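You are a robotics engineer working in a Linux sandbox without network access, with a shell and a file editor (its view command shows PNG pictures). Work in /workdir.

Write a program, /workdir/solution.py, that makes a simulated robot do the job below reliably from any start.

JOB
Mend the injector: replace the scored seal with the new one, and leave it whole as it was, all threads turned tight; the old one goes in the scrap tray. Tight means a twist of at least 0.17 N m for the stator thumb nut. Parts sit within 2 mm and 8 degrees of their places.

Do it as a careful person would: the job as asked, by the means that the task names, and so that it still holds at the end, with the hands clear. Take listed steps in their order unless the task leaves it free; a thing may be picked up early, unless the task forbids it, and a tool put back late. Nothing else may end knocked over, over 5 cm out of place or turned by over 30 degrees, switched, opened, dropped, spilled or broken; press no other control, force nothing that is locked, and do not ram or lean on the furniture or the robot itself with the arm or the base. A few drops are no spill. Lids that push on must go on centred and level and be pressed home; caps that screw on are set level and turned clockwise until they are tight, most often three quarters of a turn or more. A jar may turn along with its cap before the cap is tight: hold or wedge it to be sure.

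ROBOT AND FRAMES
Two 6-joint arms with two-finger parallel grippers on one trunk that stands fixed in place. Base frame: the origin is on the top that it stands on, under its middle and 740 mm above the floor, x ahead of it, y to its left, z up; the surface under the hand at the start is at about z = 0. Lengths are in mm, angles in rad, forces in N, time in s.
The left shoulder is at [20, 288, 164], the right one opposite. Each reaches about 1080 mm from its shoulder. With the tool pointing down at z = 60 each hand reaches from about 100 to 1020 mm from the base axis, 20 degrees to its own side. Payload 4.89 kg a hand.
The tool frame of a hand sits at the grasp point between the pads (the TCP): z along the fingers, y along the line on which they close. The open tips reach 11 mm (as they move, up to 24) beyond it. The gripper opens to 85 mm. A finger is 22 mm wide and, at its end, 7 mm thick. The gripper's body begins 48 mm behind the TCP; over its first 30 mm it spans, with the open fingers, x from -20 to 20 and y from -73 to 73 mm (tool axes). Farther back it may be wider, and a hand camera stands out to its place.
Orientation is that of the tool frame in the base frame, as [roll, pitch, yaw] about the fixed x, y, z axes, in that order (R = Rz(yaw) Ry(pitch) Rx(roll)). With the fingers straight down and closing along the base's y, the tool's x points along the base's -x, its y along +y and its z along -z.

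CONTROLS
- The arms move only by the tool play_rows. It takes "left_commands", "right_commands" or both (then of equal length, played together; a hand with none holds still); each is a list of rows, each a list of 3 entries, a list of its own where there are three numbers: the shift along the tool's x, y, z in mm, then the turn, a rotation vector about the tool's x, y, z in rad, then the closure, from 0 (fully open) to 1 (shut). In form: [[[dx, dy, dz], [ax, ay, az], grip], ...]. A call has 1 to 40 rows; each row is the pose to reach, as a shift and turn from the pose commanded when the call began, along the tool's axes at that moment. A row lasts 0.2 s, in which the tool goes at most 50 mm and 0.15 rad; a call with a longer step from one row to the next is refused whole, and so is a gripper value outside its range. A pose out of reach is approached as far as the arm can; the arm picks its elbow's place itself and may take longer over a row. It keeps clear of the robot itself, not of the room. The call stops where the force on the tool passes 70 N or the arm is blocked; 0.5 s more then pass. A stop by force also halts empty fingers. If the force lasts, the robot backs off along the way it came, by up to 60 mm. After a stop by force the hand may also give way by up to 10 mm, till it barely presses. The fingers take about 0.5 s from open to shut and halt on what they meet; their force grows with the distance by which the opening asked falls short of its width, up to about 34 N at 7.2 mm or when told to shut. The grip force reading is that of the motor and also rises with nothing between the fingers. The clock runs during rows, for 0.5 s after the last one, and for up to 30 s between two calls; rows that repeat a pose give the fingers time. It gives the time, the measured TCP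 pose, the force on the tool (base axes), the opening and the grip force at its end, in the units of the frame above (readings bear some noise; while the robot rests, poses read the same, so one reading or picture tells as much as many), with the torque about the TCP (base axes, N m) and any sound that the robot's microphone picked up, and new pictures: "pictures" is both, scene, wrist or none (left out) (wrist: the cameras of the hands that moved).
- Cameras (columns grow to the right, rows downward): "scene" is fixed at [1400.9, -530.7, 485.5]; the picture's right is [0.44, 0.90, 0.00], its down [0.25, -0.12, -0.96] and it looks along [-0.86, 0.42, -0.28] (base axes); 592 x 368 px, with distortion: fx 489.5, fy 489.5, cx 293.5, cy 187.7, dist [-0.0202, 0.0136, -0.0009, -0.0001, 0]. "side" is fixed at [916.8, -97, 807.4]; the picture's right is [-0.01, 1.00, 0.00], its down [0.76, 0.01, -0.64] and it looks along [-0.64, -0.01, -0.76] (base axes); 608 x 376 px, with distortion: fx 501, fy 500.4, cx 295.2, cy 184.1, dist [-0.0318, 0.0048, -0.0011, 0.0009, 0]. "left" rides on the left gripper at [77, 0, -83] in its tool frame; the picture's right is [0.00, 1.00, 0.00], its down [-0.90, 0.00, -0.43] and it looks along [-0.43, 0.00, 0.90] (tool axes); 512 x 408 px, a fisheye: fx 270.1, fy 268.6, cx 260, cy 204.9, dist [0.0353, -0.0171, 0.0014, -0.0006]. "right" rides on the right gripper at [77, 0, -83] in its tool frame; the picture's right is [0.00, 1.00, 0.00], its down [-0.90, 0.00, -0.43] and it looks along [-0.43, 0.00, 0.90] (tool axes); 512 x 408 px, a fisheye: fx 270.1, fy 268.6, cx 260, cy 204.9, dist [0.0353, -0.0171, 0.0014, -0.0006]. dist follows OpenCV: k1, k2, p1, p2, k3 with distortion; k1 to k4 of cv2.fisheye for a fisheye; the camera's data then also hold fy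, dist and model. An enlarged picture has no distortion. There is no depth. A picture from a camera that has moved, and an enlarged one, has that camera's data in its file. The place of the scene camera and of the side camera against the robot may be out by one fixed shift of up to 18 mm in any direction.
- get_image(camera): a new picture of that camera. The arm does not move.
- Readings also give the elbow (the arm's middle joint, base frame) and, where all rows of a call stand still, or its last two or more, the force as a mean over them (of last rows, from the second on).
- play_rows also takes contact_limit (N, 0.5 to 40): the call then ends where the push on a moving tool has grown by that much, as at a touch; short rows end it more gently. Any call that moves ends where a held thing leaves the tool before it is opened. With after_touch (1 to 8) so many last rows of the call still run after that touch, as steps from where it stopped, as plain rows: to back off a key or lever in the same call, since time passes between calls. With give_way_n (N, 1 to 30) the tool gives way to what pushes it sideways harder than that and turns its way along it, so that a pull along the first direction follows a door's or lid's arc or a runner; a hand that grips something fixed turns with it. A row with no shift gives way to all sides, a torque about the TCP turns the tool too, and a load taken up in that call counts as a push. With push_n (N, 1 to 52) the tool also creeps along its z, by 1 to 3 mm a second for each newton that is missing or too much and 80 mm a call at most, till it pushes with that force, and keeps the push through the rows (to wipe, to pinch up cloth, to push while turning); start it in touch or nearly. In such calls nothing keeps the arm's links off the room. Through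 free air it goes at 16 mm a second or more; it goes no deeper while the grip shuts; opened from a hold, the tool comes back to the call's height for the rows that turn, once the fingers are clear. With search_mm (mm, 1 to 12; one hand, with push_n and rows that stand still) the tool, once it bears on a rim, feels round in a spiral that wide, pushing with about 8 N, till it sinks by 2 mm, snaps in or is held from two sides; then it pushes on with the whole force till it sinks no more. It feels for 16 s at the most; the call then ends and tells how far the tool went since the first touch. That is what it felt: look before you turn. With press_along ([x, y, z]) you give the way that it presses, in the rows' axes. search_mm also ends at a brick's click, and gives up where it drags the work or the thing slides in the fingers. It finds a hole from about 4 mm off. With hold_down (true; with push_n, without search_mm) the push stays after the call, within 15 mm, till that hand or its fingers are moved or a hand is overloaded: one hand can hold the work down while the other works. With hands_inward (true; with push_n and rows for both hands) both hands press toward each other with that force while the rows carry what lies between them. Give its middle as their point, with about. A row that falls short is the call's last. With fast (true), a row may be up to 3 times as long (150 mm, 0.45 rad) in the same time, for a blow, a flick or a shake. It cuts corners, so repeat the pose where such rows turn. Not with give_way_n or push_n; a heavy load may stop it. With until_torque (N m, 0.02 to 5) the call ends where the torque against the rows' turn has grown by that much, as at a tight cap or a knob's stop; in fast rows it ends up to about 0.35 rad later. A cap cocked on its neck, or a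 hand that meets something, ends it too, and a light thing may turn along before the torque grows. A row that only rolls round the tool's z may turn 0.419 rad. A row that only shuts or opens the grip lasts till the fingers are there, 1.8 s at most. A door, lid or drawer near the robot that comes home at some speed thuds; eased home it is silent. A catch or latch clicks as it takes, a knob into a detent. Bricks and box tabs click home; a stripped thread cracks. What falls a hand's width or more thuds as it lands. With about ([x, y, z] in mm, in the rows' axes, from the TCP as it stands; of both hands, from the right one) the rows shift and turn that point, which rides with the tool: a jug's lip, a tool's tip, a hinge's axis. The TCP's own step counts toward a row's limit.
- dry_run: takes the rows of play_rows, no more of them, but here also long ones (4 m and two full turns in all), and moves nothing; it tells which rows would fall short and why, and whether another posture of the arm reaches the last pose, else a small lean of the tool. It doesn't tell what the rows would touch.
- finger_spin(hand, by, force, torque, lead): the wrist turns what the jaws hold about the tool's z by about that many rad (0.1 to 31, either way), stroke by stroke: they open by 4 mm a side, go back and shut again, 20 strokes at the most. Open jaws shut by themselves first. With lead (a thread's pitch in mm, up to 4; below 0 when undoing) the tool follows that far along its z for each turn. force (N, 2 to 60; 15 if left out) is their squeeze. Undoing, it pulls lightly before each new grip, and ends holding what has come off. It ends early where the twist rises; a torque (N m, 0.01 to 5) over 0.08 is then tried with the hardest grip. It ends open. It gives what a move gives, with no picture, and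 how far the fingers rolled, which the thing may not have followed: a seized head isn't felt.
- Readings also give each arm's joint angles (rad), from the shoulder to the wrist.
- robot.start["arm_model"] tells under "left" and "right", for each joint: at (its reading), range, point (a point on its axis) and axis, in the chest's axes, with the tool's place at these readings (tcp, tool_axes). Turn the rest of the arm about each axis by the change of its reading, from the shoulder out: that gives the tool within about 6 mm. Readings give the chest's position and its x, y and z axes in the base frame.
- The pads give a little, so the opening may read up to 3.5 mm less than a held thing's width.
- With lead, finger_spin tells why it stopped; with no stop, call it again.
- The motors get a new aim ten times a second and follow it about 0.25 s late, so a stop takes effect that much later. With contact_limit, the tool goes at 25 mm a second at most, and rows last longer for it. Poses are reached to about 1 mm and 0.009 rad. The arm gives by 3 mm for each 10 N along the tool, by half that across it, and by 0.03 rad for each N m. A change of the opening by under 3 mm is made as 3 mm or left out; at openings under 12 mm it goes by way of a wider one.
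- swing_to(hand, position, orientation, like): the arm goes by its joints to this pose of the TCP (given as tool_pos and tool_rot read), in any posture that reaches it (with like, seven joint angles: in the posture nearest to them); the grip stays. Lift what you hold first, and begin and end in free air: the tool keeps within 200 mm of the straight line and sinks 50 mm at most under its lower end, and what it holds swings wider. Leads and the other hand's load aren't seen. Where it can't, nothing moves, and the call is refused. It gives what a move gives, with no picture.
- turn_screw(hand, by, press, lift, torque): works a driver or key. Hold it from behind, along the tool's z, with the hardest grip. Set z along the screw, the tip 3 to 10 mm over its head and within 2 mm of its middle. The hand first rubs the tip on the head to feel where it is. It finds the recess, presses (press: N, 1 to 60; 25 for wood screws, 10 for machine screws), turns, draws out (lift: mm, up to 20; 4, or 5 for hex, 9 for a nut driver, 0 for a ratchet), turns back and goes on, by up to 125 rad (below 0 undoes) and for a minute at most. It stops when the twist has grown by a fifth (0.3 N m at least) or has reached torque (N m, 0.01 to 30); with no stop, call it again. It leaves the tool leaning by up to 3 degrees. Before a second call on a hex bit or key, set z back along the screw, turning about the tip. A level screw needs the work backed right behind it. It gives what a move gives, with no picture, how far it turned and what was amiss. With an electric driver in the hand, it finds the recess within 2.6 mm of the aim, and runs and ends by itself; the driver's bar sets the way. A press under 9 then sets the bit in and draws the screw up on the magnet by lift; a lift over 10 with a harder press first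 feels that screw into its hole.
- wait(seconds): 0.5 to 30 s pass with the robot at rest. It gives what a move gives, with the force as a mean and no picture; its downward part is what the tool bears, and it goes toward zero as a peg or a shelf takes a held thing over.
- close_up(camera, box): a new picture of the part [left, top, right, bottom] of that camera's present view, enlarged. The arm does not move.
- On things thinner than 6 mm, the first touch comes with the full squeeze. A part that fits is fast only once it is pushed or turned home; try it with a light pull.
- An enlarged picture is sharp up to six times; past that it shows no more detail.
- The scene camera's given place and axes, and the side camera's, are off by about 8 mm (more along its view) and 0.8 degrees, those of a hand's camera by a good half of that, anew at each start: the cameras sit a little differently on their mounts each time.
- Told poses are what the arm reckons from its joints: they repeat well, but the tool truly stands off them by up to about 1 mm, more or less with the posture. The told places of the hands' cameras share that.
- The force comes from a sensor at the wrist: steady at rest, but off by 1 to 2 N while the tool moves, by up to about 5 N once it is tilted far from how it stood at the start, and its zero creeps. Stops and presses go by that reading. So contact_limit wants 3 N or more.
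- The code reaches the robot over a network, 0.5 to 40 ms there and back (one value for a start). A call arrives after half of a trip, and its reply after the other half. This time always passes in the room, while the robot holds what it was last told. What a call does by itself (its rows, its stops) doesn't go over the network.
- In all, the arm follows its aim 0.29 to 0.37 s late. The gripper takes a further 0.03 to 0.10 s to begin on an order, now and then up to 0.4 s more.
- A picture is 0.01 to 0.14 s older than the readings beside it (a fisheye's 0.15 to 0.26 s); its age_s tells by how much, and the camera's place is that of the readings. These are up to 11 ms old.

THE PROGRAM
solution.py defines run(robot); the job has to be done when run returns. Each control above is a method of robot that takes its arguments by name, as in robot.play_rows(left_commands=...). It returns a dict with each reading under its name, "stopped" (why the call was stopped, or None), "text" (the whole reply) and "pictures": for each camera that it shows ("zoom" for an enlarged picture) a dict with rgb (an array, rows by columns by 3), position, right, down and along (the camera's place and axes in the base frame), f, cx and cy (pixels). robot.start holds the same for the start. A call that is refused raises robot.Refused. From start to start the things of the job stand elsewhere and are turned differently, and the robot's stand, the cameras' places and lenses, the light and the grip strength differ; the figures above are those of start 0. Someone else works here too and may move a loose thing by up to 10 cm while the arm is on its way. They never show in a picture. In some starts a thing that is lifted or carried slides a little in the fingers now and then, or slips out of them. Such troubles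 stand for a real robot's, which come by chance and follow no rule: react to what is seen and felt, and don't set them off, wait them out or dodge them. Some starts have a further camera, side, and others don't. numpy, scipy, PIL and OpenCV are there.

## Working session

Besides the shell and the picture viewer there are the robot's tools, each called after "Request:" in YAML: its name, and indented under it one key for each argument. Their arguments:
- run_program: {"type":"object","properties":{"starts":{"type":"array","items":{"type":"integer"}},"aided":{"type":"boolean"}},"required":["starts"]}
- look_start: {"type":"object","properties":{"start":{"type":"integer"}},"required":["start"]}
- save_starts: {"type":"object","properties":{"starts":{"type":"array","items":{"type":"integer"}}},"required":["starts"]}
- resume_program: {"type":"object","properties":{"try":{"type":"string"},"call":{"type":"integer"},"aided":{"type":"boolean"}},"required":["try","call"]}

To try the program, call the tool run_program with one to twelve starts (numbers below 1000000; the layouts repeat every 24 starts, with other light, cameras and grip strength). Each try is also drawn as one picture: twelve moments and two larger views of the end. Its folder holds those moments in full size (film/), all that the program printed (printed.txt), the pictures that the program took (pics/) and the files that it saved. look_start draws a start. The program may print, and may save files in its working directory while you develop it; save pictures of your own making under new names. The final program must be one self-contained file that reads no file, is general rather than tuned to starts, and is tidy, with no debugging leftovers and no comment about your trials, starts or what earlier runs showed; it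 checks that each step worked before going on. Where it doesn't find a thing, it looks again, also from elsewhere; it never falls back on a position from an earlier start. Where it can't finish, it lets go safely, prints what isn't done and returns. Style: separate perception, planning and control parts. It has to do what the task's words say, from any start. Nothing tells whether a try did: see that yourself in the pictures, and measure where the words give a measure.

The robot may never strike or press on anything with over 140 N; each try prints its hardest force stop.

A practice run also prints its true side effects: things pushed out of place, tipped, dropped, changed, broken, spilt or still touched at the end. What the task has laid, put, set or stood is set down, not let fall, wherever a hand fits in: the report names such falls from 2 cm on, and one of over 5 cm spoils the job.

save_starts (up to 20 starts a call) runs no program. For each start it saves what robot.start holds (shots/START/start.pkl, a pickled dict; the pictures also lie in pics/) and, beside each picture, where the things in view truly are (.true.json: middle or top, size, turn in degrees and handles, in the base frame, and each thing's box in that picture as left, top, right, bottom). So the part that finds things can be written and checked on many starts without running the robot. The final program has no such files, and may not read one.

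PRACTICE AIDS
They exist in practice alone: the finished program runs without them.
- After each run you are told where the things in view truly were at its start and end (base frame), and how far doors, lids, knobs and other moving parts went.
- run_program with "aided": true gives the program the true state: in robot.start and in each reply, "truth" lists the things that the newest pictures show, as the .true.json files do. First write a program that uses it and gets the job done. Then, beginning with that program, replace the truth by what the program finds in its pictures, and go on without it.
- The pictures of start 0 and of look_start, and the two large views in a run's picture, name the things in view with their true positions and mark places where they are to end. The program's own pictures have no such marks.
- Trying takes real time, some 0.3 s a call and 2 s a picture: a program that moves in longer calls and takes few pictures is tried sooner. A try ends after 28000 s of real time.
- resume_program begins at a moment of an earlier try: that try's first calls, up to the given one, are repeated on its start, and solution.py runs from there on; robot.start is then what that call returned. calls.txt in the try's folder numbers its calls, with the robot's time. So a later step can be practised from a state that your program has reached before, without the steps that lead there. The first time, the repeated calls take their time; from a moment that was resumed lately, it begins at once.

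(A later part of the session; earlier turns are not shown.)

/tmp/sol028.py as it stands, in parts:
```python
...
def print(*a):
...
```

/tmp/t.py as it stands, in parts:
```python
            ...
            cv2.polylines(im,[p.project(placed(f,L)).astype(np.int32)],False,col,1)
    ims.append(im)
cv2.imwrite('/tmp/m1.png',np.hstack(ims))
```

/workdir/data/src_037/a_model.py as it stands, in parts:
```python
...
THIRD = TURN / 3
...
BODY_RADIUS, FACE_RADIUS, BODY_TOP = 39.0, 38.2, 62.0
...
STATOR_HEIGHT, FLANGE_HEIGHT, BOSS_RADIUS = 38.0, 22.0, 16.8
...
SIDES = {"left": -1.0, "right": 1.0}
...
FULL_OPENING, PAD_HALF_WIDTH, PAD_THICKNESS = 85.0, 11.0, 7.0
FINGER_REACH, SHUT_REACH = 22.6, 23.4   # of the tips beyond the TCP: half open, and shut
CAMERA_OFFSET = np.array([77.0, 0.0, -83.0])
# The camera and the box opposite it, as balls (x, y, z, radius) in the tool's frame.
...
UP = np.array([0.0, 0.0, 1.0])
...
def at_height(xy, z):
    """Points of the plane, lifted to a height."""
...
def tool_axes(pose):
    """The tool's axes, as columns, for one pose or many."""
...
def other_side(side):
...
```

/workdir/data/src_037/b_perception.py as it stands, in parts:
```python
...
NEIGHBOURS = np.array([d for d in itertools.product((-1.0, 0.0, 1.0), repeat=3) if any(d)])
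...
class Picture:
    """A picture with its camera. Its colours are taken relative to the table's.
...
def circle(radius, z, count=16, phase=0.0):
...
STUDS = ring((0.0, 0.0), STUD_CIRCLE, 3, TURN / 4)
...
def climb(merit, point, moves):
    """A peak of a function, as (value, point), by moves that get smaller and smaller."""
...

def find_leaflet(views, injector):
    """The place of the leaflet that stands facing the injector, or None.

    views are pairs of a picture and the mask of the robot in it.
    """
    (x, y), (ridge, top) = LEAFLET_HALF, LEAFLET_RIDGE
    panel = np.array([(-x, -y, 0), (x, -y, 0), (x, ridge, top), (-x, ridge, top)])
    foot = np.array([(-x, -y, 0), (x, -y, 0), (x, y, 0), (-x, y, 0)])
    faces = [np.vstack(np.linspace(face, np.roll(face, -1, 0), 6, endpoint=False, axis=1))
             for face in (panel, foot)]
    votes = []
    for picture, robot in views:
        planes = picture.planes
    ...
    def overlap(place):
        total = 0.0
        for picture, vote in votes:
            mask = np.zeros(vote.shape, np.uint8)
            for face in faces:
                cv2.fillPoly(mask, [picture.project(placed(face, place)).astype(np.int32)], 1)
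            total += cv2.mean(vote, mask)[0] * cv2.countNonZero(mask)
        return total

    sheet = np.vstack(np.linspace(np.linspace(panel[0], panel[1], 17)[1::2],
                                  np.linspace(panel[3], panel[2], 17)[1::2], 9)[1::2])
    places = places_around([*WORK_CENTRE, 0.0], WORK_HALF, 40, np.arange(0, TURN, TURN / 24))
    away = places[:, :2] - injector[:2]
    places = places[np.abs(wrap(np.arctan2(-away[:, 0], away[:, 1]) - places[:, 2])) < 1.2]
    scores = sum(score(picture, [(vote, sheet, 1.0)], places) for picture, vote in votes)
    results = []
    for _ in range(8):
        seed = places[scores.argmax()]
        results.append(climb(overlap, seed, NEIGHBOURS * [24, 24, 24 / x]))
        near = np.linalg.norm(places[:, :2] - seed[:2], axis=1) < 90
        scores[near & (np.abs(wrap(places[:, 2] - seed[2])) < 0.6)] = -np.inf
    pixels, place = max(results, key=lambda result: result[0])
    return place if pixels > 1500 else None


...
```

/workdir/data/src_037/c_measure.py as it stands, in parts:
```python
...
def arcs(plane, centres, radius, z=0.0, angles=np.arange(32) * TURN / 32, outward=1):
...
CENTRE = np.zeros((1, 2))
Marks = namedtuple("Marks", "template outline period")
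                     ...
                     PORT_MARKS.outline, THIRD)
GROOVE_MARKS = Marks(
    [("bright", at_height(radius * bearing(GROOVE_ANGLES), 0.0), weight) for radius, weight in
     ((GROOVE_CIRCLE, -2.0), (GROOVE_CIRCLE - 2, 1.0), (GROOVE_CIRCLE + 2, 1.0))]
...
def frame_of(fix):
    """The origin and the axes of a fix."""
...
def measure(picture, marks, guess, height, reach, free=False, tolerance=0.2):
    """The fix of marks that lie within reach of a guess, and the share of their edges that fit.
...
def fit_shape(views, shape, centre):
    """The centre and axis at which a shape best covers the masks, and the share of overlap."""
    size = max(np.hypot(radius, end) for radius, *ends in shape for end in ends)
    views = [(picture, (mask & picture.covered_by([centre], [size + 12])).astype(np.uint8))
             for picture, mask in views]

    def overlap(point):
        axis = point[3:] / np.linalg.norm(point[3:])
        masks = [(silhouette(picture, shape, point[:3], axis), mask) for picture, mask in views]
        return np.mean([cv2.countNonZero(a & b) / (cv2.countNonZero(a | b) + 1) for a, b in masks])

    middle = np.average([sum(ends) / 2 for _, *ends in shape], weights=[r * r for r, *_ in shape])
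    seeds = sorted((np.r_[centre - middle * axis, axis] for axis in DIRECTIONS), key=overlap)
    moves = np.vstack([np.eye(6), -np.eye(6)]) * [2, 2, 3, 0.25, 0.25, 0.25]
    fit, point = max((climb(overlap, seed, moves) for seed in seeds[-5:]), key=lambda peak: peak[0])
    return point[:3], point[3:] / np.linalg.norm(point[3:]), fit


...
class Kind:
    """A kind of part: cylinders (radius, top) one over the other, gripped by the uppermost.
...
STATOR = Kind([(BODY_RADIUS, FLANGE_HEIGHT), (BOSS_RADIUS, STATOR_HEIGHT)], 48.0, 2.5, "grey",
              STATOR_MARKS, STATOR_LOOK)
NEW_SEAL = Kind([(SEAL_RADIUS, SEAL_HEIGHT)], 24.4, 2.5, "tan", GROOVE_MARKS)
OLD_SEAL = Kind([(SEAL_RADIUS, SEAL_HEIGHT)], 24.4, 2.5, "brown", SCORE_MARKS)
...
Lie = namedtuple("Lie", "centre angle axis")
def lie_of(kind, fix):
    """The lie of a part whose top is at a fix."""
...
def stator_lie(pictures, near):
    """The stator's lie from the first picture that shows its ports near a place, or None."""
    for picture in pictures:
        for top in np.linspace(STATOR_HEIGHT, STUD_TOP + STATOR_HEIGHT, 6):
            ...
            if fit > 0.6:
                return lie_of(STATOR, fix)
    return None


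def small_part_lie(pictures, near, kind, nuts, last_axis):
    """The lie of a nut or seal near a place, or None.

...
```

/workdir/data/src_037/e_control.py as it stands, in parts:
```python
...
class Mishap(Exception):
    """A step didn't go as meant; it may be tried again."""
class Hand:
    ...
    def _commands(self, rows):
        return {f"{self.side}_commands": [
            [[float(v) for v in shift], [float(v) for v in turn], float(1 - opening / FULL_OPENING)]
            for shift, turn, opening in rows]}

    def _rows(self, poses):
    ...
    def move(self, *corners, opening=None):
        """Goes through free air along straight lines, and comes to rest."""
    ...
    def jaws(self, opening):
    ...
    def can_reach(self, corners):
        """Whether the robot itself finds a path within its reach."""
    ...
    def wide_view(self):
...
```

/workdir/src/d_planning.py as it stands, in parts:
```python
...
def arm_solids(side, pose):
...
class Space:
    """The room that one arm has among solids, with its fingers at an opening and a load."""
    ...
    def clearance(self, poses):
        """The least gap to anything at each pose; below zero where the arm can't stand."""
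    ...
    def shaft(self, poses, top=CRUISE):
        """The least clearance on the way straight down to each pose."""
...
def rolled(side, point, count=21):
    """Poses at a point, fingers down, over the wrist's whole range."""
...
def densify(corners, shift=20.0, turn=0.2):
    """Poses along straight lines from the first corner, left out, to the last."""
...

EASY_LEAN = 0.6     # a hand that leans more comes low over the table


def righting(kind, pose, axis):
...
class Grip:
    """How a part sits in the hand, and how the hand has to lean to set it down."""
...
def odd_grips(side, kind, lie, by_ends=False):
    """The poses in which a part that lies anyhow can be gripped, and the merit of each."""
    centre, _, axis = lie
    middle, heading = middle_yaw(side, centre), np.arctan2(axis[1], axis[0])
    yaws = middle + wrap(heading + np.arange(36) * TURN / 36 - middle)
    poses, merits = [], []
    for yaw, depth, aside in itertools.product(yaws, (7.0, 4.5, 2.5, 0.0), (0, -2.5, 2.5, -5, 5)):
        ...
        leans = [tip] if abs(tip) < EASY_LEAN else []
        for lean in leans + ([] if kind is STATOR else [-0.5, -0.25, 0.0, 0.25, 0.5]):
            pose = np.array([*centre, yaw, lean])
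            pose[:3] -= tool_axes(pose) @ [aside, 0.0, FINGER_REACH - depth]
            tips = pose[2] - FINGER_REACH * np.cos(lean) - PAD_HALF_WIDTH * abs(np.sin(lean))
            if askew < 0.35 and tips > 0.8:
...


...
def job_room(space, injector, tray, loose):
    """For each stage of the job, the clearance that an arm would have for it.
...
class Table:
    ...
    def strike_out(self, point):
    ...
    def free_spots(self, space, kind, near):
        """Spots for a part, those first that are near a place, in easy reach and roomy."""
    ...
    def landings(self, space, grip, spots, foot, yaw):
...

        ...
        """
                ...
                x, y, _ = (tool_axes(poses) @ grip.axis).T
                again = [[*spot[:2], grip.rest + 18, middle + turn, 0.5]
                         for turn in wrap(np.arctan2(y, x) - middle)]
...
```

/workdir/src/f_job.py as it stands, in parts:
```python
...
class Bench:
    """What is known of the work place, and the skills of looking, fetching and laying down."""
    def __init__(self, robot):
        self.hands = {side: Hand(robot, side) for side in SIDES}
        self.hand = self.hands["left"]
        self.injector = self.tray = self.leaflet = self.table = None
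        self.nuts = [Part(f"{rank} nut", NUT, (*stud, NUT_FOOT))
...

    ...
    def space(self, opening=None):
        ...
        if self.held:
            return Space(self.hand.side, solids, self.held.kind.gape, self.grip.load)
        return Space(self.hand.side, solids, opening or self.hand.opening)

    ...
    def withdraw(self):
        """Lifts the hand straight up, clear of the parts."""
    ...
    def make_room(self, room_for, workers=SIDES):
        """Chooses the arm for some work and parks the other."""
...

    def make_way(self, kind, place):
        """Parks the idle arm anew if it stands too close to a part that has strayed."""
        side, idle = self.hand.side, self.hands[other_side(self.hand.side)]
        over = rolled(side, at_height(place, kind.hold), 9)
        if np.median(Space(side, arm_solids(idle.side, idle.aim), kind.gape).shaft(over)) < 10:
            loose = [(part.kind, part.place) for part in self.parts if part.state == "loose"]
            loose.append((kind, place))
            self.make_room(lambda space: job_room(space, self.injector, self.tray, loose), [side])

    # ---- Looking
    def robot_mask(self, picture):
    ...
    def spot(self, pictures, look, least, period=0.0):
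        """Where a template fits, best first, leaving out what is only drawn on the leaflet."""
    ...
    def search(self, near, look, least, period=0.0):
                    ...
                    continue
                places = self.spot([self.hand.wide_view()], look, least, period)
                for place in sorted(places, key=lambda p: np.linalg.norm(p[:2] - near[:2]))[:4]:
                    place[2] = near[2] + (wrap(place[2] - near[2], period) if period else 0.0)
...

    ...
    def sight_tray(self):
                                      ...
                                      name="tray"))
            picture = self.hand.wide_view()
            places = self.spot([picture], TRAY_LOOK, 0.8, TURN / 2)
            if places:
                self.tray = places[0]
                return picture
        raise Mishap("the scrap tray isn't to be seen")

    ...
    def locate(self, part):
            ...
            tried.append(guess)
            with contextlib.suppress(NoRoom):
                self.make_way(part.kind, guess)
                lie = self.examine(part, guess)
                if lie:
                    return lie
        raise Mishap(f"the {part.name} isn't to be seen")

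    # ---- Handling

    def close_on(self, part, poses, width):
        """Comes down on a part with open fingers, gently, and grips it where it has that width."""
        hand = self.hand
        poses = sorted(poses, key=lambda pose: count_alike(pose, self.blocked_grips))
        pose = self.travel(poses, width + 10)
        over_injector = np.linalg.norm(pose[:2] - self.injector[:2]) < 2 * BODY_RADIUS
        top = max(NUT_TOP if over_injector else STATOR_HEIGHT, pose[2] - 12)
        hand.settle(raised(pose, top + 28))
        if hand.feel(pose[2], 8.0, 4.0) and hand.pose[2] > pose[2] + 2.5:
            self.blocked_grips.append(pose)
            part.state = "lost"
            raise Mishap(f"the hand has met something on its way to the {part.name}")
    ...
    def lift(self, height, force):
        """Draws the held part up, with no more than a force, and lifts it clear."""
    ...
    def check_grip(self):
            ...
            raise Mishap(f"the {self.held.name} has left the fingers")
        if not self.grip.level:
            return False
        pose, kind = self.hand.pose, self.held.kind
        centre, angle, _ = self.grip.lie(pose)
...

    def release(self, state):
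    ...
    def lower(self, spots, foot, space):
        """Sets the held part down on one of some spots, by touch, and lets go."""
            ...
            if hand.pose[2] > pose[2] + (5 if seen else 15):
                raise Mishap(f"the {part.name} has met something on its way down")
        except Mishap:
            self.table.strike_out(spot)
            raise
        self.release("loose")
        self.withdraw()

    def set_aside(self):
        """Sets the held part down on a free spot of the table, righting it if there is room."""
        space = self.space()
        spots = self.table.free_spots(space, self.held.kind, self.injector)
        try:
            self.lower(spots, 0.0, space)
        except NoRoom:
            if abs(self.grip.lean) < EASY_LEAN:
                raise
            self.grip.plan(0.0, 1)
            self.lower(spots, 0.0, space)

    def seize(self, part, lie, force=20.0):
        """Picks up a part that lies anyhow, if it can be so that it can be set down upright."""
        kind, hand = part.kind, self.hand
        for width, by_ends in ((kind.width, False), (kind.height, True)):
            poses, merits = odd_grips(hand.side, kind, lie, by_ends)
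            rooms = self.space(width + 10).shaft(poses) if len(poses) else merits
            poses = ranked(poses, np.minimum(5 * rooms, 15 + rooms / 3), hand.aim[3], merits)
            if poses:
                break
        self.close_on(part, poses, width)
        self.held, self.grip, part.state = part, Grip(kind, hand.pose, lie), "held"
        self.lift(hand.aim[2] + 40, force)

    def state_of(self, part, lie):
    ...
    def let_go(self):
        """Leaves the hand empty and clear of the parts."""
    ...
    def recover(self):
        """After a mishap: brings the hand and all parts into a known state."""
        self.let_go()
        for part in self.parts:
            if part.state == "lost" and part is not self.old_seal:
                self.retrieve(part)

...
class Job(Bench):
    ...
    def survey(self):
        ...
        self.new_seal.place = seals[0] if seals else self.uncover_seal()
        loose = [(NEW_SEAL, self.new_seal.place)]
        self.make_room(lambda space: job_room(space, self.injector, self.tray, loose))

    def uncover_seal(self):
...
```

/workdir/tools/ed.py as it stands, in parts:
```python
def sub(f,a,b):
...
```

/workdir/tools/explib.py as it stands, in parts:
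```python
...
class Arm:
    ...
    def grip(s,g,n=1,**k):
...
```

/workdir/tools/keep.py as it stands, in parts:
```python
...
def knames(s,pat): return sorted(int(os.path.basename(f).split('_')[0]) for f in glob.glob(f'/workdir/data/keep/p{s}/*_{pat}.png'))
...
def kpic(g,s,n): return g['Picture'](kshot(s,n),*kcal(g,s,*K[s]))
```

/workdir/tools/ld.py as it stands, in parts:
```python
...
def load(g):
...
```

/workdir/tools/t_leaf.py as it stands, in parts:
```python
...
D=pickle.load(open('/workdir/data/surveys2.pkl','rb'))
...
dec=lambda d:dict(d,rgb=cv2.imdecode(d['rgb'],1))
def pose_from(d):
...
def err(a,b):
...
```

View /tmp/m1.png

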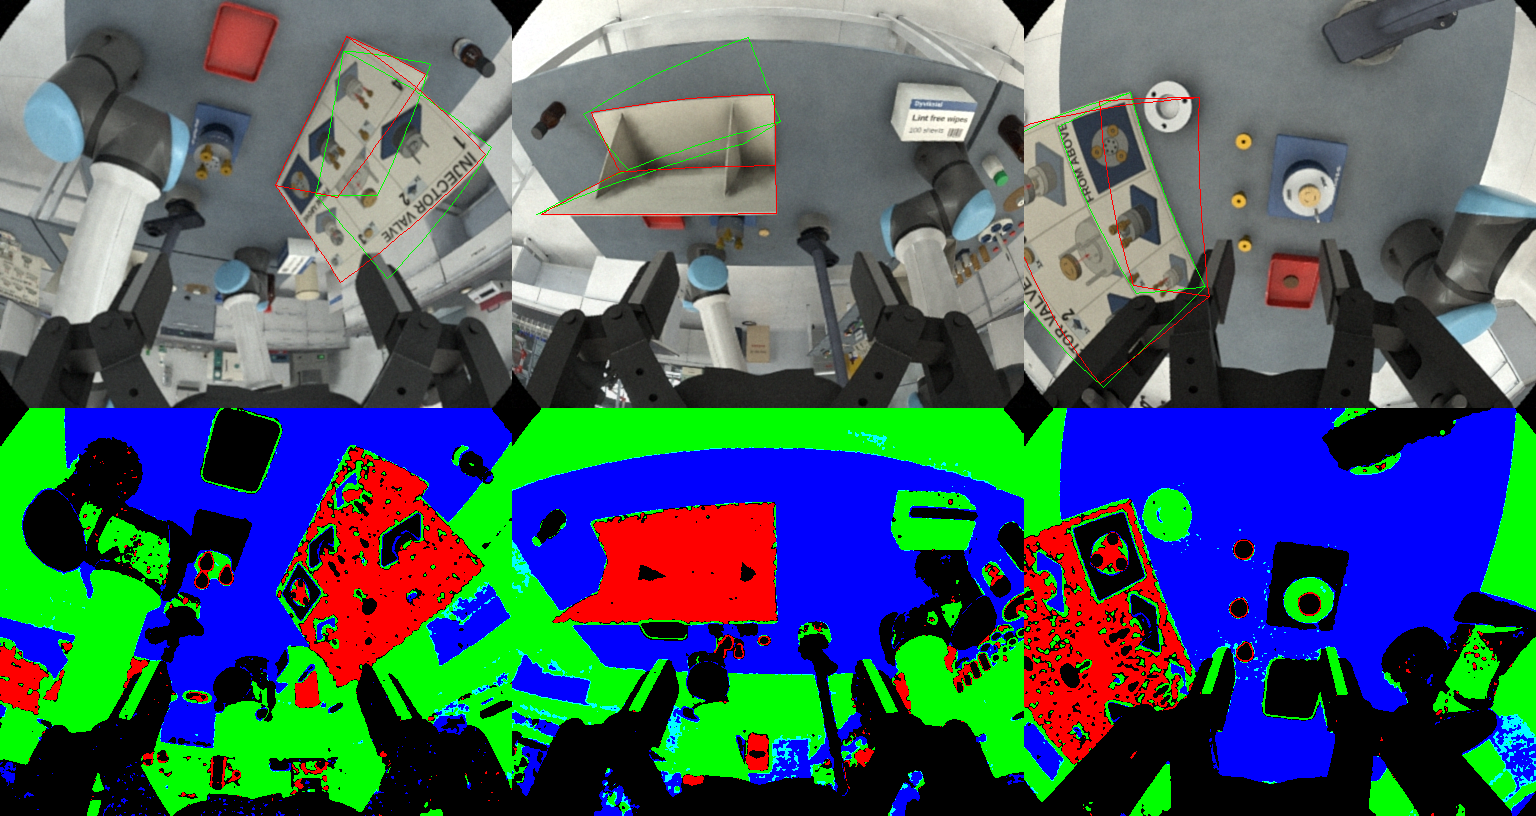

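```bash
cd /workdir; sed -i 's/ims.append(im)/ims.append(np.pad(im,((0,512-len(im)),(0,0),(0,0))))/' /tmp/t.py; python3 /tmp/t.py && cp /tmp/m1.png /tmp/m3.png
```

```text
(no output)
```

View /tmp/m3.png

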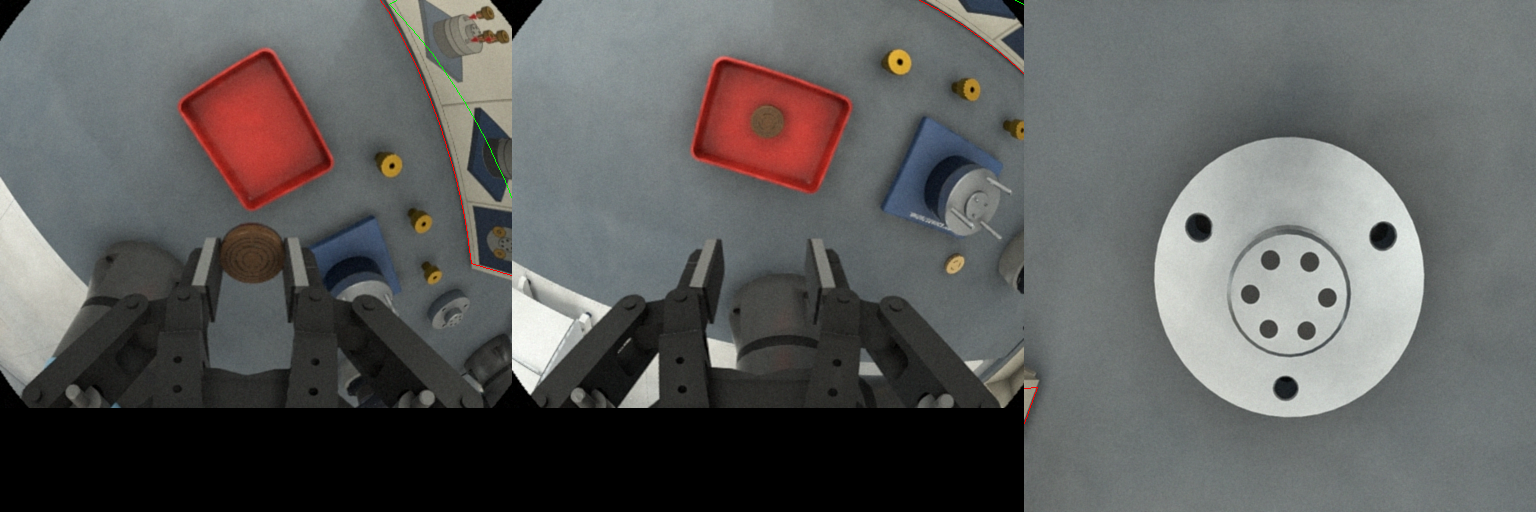

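```bash
cd /workdir; cp -r src data/src_041; python3 - <<'E'
import sys;sys.path.insert(0,'tools')
from ed import sub
f='src/a_model.py'
sub(f,'''FINGER_REACH, SHUT_REACH = 22.6, 23.4   # of the tips beyond the TCP: half open, and shut
''','''# How far the tips reach beyond the TCP: nearly open, half open and shut.
OPEN_REACH, FINGER_REACH, SHUT_REACH = 13.0, 22.6, 23.4
''')
f='src/b_perception.py'
sub(f,'''def find_leaflet(views, injector):
    """The place of the leaflet that stands facing the injector, or None.

    views are pairs of a picture and the mask of the robot in it.
''','''def find_leaflet(views, injector, known=None):
    """The place of the leaflet that stands facing the injector, or None.

    views are pairs of a picture and the mask of the robot in it. A known place is kept unless
    they show that the leaflet has been pushed.
''')
sub(f,'''    sheet = np.vstack(np.linspace(np.linspace(panel[0]''','''    moves = NEIGHBOURS * [24, 24, 24 / x]
    if known is not None:
        pixels, place = climb(overlap, known, moves)
        return place if pixels > overlap(known) + 2500 else known
    sheet = np.vstack(np.linspace(np.linspace(panel[0]''')
sub(f,'''climb(overlap, seed, NEIGHBOURS * [24, 24, 24 / x])''','''climb(overlap, seed, moves)''')
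f='src/c_measure.py'
sub(f,'''GROOVE_MARKS = Marks(
''','''UNDERSIDE_MARKS = Marks(
    [("bright", circle(BODY_RADIUS - 3 * way, 0, 24), way) for way in (-1, 1)] + spots(STUDS, 3.4),
    [arcs("light", CENTRE, BODY_RADIUS, outward=-1)], THIRD)
GROOVE_MARKS = Marks(
''')
sub(f,'''NEW_SEAL = Kind(''','''# The stator, when it is gripped across its flange.
FLANGE = Kind([(BODY_RADIUS, STATOR_HEIGHT)], 25.0, 0.0, "grey", UNDERSIDE_MARKS)
NEW_SEAL = Kind(''')
sub(f,'''    """The stator's lie from the first picture that shows its ports near a place, or None."""''','''    """The stator's lie from the first picture that shows a face of it near a place, or None."""''')
sub(f,'''                return lie_of(STATOR, fix)
''','''                return lie_of(STATOR, fix)
        fix, fit = measure(picture, UNDERSIDE_MARKS, near, STATOR_HEIGHT, 44, free=True)
        if fit > 0.75 and -4 < fix[3] - STATOR_HEIGHT < 15:
            foot, axes = frame_of(fix)
            return Lie(foot - STATOR.centre * axes[:, 2], fix[2], -axes[:, 2])
''')
f='src/d_planning.py'
sub(f,'''EASY_LEAN = 0.6     # a hand that leans more comes low over the table
''','''EASY_LEAN = 0.6     # a hand that leans more comes low over the table
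FRESH_LEAN = 0.5    # from here it can turn a part by a quarter
''')
sub(f,'''    centre, _, axis = lie
    middle, heading''','''    centre, _, axis = lie
    centre = centre + by_ends * (kind.height / 2 - kind.centre) * axis
    reach = OPEN_REACH if kind is FLANGE else FINGER_REACH
    middle, heading''')
sub(f,'''[-0.5, -0.25, 0.0, 0.25, 0.5]):''','''[-0.9, -0.5, -0.25, 0.0, 0.25, FRESH_LEAN]):''')
sub(f,'''[aside, 0.0, FINGER_REACH - depth]''','''[aside, 0.0, reach - depth]''')
sub(f,'''tips = pose[2] - FINGER_REACH * np.cos(lean)''','''tips = pose[2] - reach * np.cos(lean)''')
sub(f,'''middle + turn, 0.5]''','''middle + turn, FRESH_LEAN]''')
f='src/e_control.py'
sub(f,'''            [[float(v) for v in shift], [float(v) for v in turn], float(1 - opening / FULL_OPENING)]
''','''            [[float(v) for v in shift], [float(v) for v in turn],
             max(float(1 - opening / FULL_OPENING), 0.0)]
''')
f='src/f_job.py'
sub(f,'''        self.hand = self.hands["left"]
''','''        self.hand, self.helping = self.hands["left"], False
''')
sub(f,'''    def make_way(self, kind, place):
        """Parks the idle arm anew if it stands too close to a part that has strayed."""
        side, idle = self.hand.side, self.hands[other_side(self.hand.side)]
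        over = rolled(side, at_height(place, kind.hold), 9)
        if np.median(Space(side, arm_solids(idle.side, idle.aim), kind.gape).shaft(over)) < 10:
            loose = [(part.kind, part.place) for part in self.parts if part.state == "loose"]
            loose.append((kind, place))
            self.make_room(lambda space: job_room(space, self.injector, self.tray, loose), [side])
''','''    def assign_job(self, workers, *strays):
        """Makes room for all that is left to do, and for strayed parts, given as (kind, place)."""
        loose = [(part.kind, part.place) for part in self.parts if part.state == "loose"]
        loose += strays
        self.make_room(lambda space: job_room(space, self.injector, self.tray, loose), workers)

    def make_way(self, kind, place):
        """Parks the idle arm anew if it stands too close to a part that has strayed."""
        side, idle = self.hand.side, self.hands[other_side(self.hand.side)]
        over = rolled(side, at_height(place, kind.hold), 9)
        if np.median(Space(side, arm_solids(idle.side, idle.aim), kind.gape).shaft(over)) < 10:
            self.assign_job([side], (kind, place))

    def end_help(self):
        """Gives the job back to the working arm, if the other has been helping out."""
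        if self.helping:
            self.assign_job([other_side(self.hand.side)])
            self.helping = False
''')
sub(f,'''        loose = [(NEW_SEAL, self.new_seal.place)]
        self.make_room(lambda space: job_room(space, self.injector, self.tray, loose))
''','''        self.assign_job(SIDES)
''')
sub(f,'''                places = self.spot([self.hand.wide_view()], look, least, period)
''','''                picture = self.hand.wide_view()
                if self.leaflet is not None:
                    views = [(picture, self.robot_mask(picture))]
                    self.leaflet = find_leaflet(views, self.injector, self.leaflet)
                places = self.spot([picture], look, least, period)
''')
sub(f,'''solids, self.held.kind.gape, self.grip.load)''','''solids, self.grip.kind.gape, self.grip.load)''')
sub(f,'''        if not self.grip.level:
            return False
''','''        if self.helping or not self.grip.level:
            return False
''')
sub(f,'''                raise Mishap(f"the {part.name} has met something on its way down")
        except Mishap:
            self.table.strike_out(spot)
            raise
        self.release("loose")
        self.withdraw()

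    def set_aside(self):
        """Sets the held part down on a free spot of the table, righting it if there is room."""
        space = self.space()
        spots = self.table.free_spots(space, self.held.kind, self.injector)
''','''                raise Mishap(f"the {part.name} has met something on its way down")
            if self.grip.kind is FLANGE and abs(self.grip.lie(pose).axis[2]) < 0.2:
                self.regrip()
                return self.lower([spot, *spots], foot, self.space())
        except Mishap:
            self.table.strike_out(spot)
            raise
        self.release("loose")
        self.withdraw()

    def regrip(self):
        """Takes a fresh grip on a part that stands on its rim; the fingers keep it from rolling."""
        hand, kind, lie = self.hand, self.grip.kind, self.grip.lie(self.hand.pose)
        pose = np.array([*lie.centre, hand.aim[3], FRESH_LEAN])
        pose[:3] -= tool_axes(pose) @ self.grip.offset
        if self.space().clearance(densify([hand.aim, pose])).min() < 0 or not hand.can_reach([pose]):
            raise Mishap(f"there is no room to turn the {self.held.name} over")
        hand.jaws(kind.gape)
        hand.move(pose)
        hand.jaws(kind.width - 10)
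        self.grip = Grip(kind, hand.pose, lie)
        self.withdraw()

    def set_aside(self, spots=None):
        """Sets the held part down on a free spot of the table, righting it if there is room."""
        space = self.space()
        spots = spots or self.table.free_spots(space, self.held.kind, self.injector)
''')
sub(f,'''        kind, hand = part.kind, self.hand
        for width, by_ends in ((kind.width, False), (kind.height, True)):''','''        kind, hand, hold = part.kind, self.hand, lie
        if kind is STATOR and lie.axis[2] < 0:
            kind = FLANGE
            hold = lie._replace(centre=lie.centre + (FLANGE.centre - STATOR.centre) * lie.axis)
        for width, by_ends in ((kind.width, False), (kind.height, True)):''')
sub(f,'''odd_grips(hand.side, kind, lie, by_ends)''','''odd_grips(hand.side, kind, hold, by_ends)''')
sub(f,'''            if poses:
                break
        self.close_on(part, poses, width)
        self.held, self.grip, part.state = part, Grip(kind, hand.pose, lie), "held"
        self.lift(hand.aim[2] + 40, force)
''','''            with contextlib.suppress(NoRoom):
                self.close_on(part, poses, width)
                self.held, self.grip, part.state = part, Grip(kind, hand.pose, hold), "held"
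                return self.lift(hand.aim[2] + 40, force)
        if not self.helping:
            self.get_help(part, lie)
        raise Mishap(f"the {hand.side} hand can't get at the {part.name}")

    def get_help(self, part, lie):
        """Has the idle arm bring a part to a spot that suits the working arm."""
        helper = other_side(self.hand.side)
        spots = self.table.free_spots(self.space(), part.kind, self.injector)
        over = rolled(helper, lie.centre + FINGER_REACH * UP, 13)
        self.make_room(lambda space: np.sort(space.shaft(over))[-4:], [helper])
        self.helping = True
        self.seize(part, lie)
        self.set_aside(spots)
        part.state = "lost"
        self.end_help()
''')
sub(f,'''        self.let_go()
        for part in self.parts:''','''        self.let_go()
        self.end_help()
        for part in self.parts:''')
E
cat > /tmp/t.py <<'E'
import sys,time;sys.path.insert(0,'/workdir/tools')
import t_leaf
from t_leaf import *
from keep import *;g=globals()
E=pickle.load(open('data/leaflets.pkl','rb'))
_c=t_leaf.climb;G=[]
def cl(m,p,mv):
    r=_c(m,p,mv);G.append((m(p),*r));return r
t_leaf.climb=cl
for n in knames(132,'right')[2:14]:
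    p=kpic(g,132,n);find_leaflet([(p,np.zeros((408,512),bool))],None,np.array([466,82,4.11]));a,b,L=G[-1]
    print(n,int(a),int(b-a),round(err(L,np.array([521,53,np.radians(-108)]))))
R=[]
for s in sorted(D):
    if s==132: continue
    for d in D[s]['wide']:
        side=d['name'].split('_')[1];tab=Picture(dec([x for x in D[s]['survey'] if side in x['name']][0])).table
        if d['position'][2]<380: continue
        B=type('B',(),{})();B.hands={side:type('H',(),{'aim':pose_from(d)})};p=Picture(dec(d),np.zeros(6),tab)
        find_leaflet([(p,Bench.robot_mask(B,p))],None,E[24+s%24]);a,b,L=G[-1];R.append((int(b-a),int(a),round(err(L,E[24+s%24])),s))
for n in knames(137,'left')[2:20]:
    p=kpic(g,137,n);find_leaflet([(p,np.zeros((408,512),bool))],None,E[41]);a,b,L=G[-1];R.append((int(b-a),int(a),round(err(L,E[41])),137))
print(len(R),sorted(R)[::-1][:16])
for n in (169,172,176,181,189,194,198,218,222,226):
    print(n,stator_lie([kpic(g,137,n)],np.array([219,88,0.]) if 170<n<200 else np.array([240,-140,0.])))
for n in (302,308): print(n,stator_lie([kpic(g,132,n)],np.array([17,20,0.])))
for n,q in ((245,(60,100)),(278,(-30,129))): print(measure(kpic(g,131,n),UNDERSIDE_MARKS,np.array([*q,0.]),38.,44,free=True))
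E
python3 /tmp/t.py | sed 's/np.float..//g;s/array//g'
```

```text
175 5423 570 129
185 1254 57 129
265 4371 9160 6
269 1944 12035 6
275 -12111 12532 16
279 441 23823 6
283 3850 22080 3
289 -17332 23363 6
293 -3467 10201 5
296 -1424 9518 4
299 -3336 10205 6
315 -2988 6510 8
42 [(3664, 9774, 15, 129), (3364, 35885, 9, 137), (3335, 26774, 16, 137), (2530, 12993, 17, 137), (1889, 39941, 10, 137), (1887, 6511, 13, 137), (1432, -477, 11, 137), (1220, 40527, 10, 137), (1157, 29246, 7, 137), (1129, 7237, 10, 137), (1061, 3812, 13, 137), (1026, 29482, 6, 137), (959, 22576, 7, 137), (922, 12810, 12, 131), (899, 29280, 4, 137), (870, 38415, 6, 137)]
169 None
172 None
176 None
181 None
189 Lie(centre=([219.46,  87.08,   8.76]), angle=(0.8046343543689343), axis=([ 0.,  0., -1.]))
194 Lie(centre=([218.14,  88.33,   8.96]), angle=(0.8049680043708304), axis=([-0.01,  0.  , -1.  ]))
198 Lie(centre=([220.  ,  88.78,   8.82]), angle=(0.8046171305659066), axis=([ 0.  ,  0.01, -1.  ]))
218 None
222 None
226 None
302 None
308 None
(([ 59.01, 100.15,   0.6 ,  22.8 ,  -0.  ,   0.  ]), (1.0))
(([-31.43, 129.54,   0.51,  22.87,   0.  ,   0.01]), (1.0))
```

```bash
cd /workdir && wc -l src/*.py && md5sum solution.py data/sol_041.py
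```

```text
  198 src/a_model.py
  247 src/b_perception.py
  295 src/c_measure.py
  423 src/d_planning.py
  186 src/e_control.py
  757 src/f_job.py
 2106 total
ec7f327fa6098a5bc7ddc9e7fb261855  solution.py
ec7f327fa6098a5bc7ddc9e7fb261855  data/sol_041.py
```

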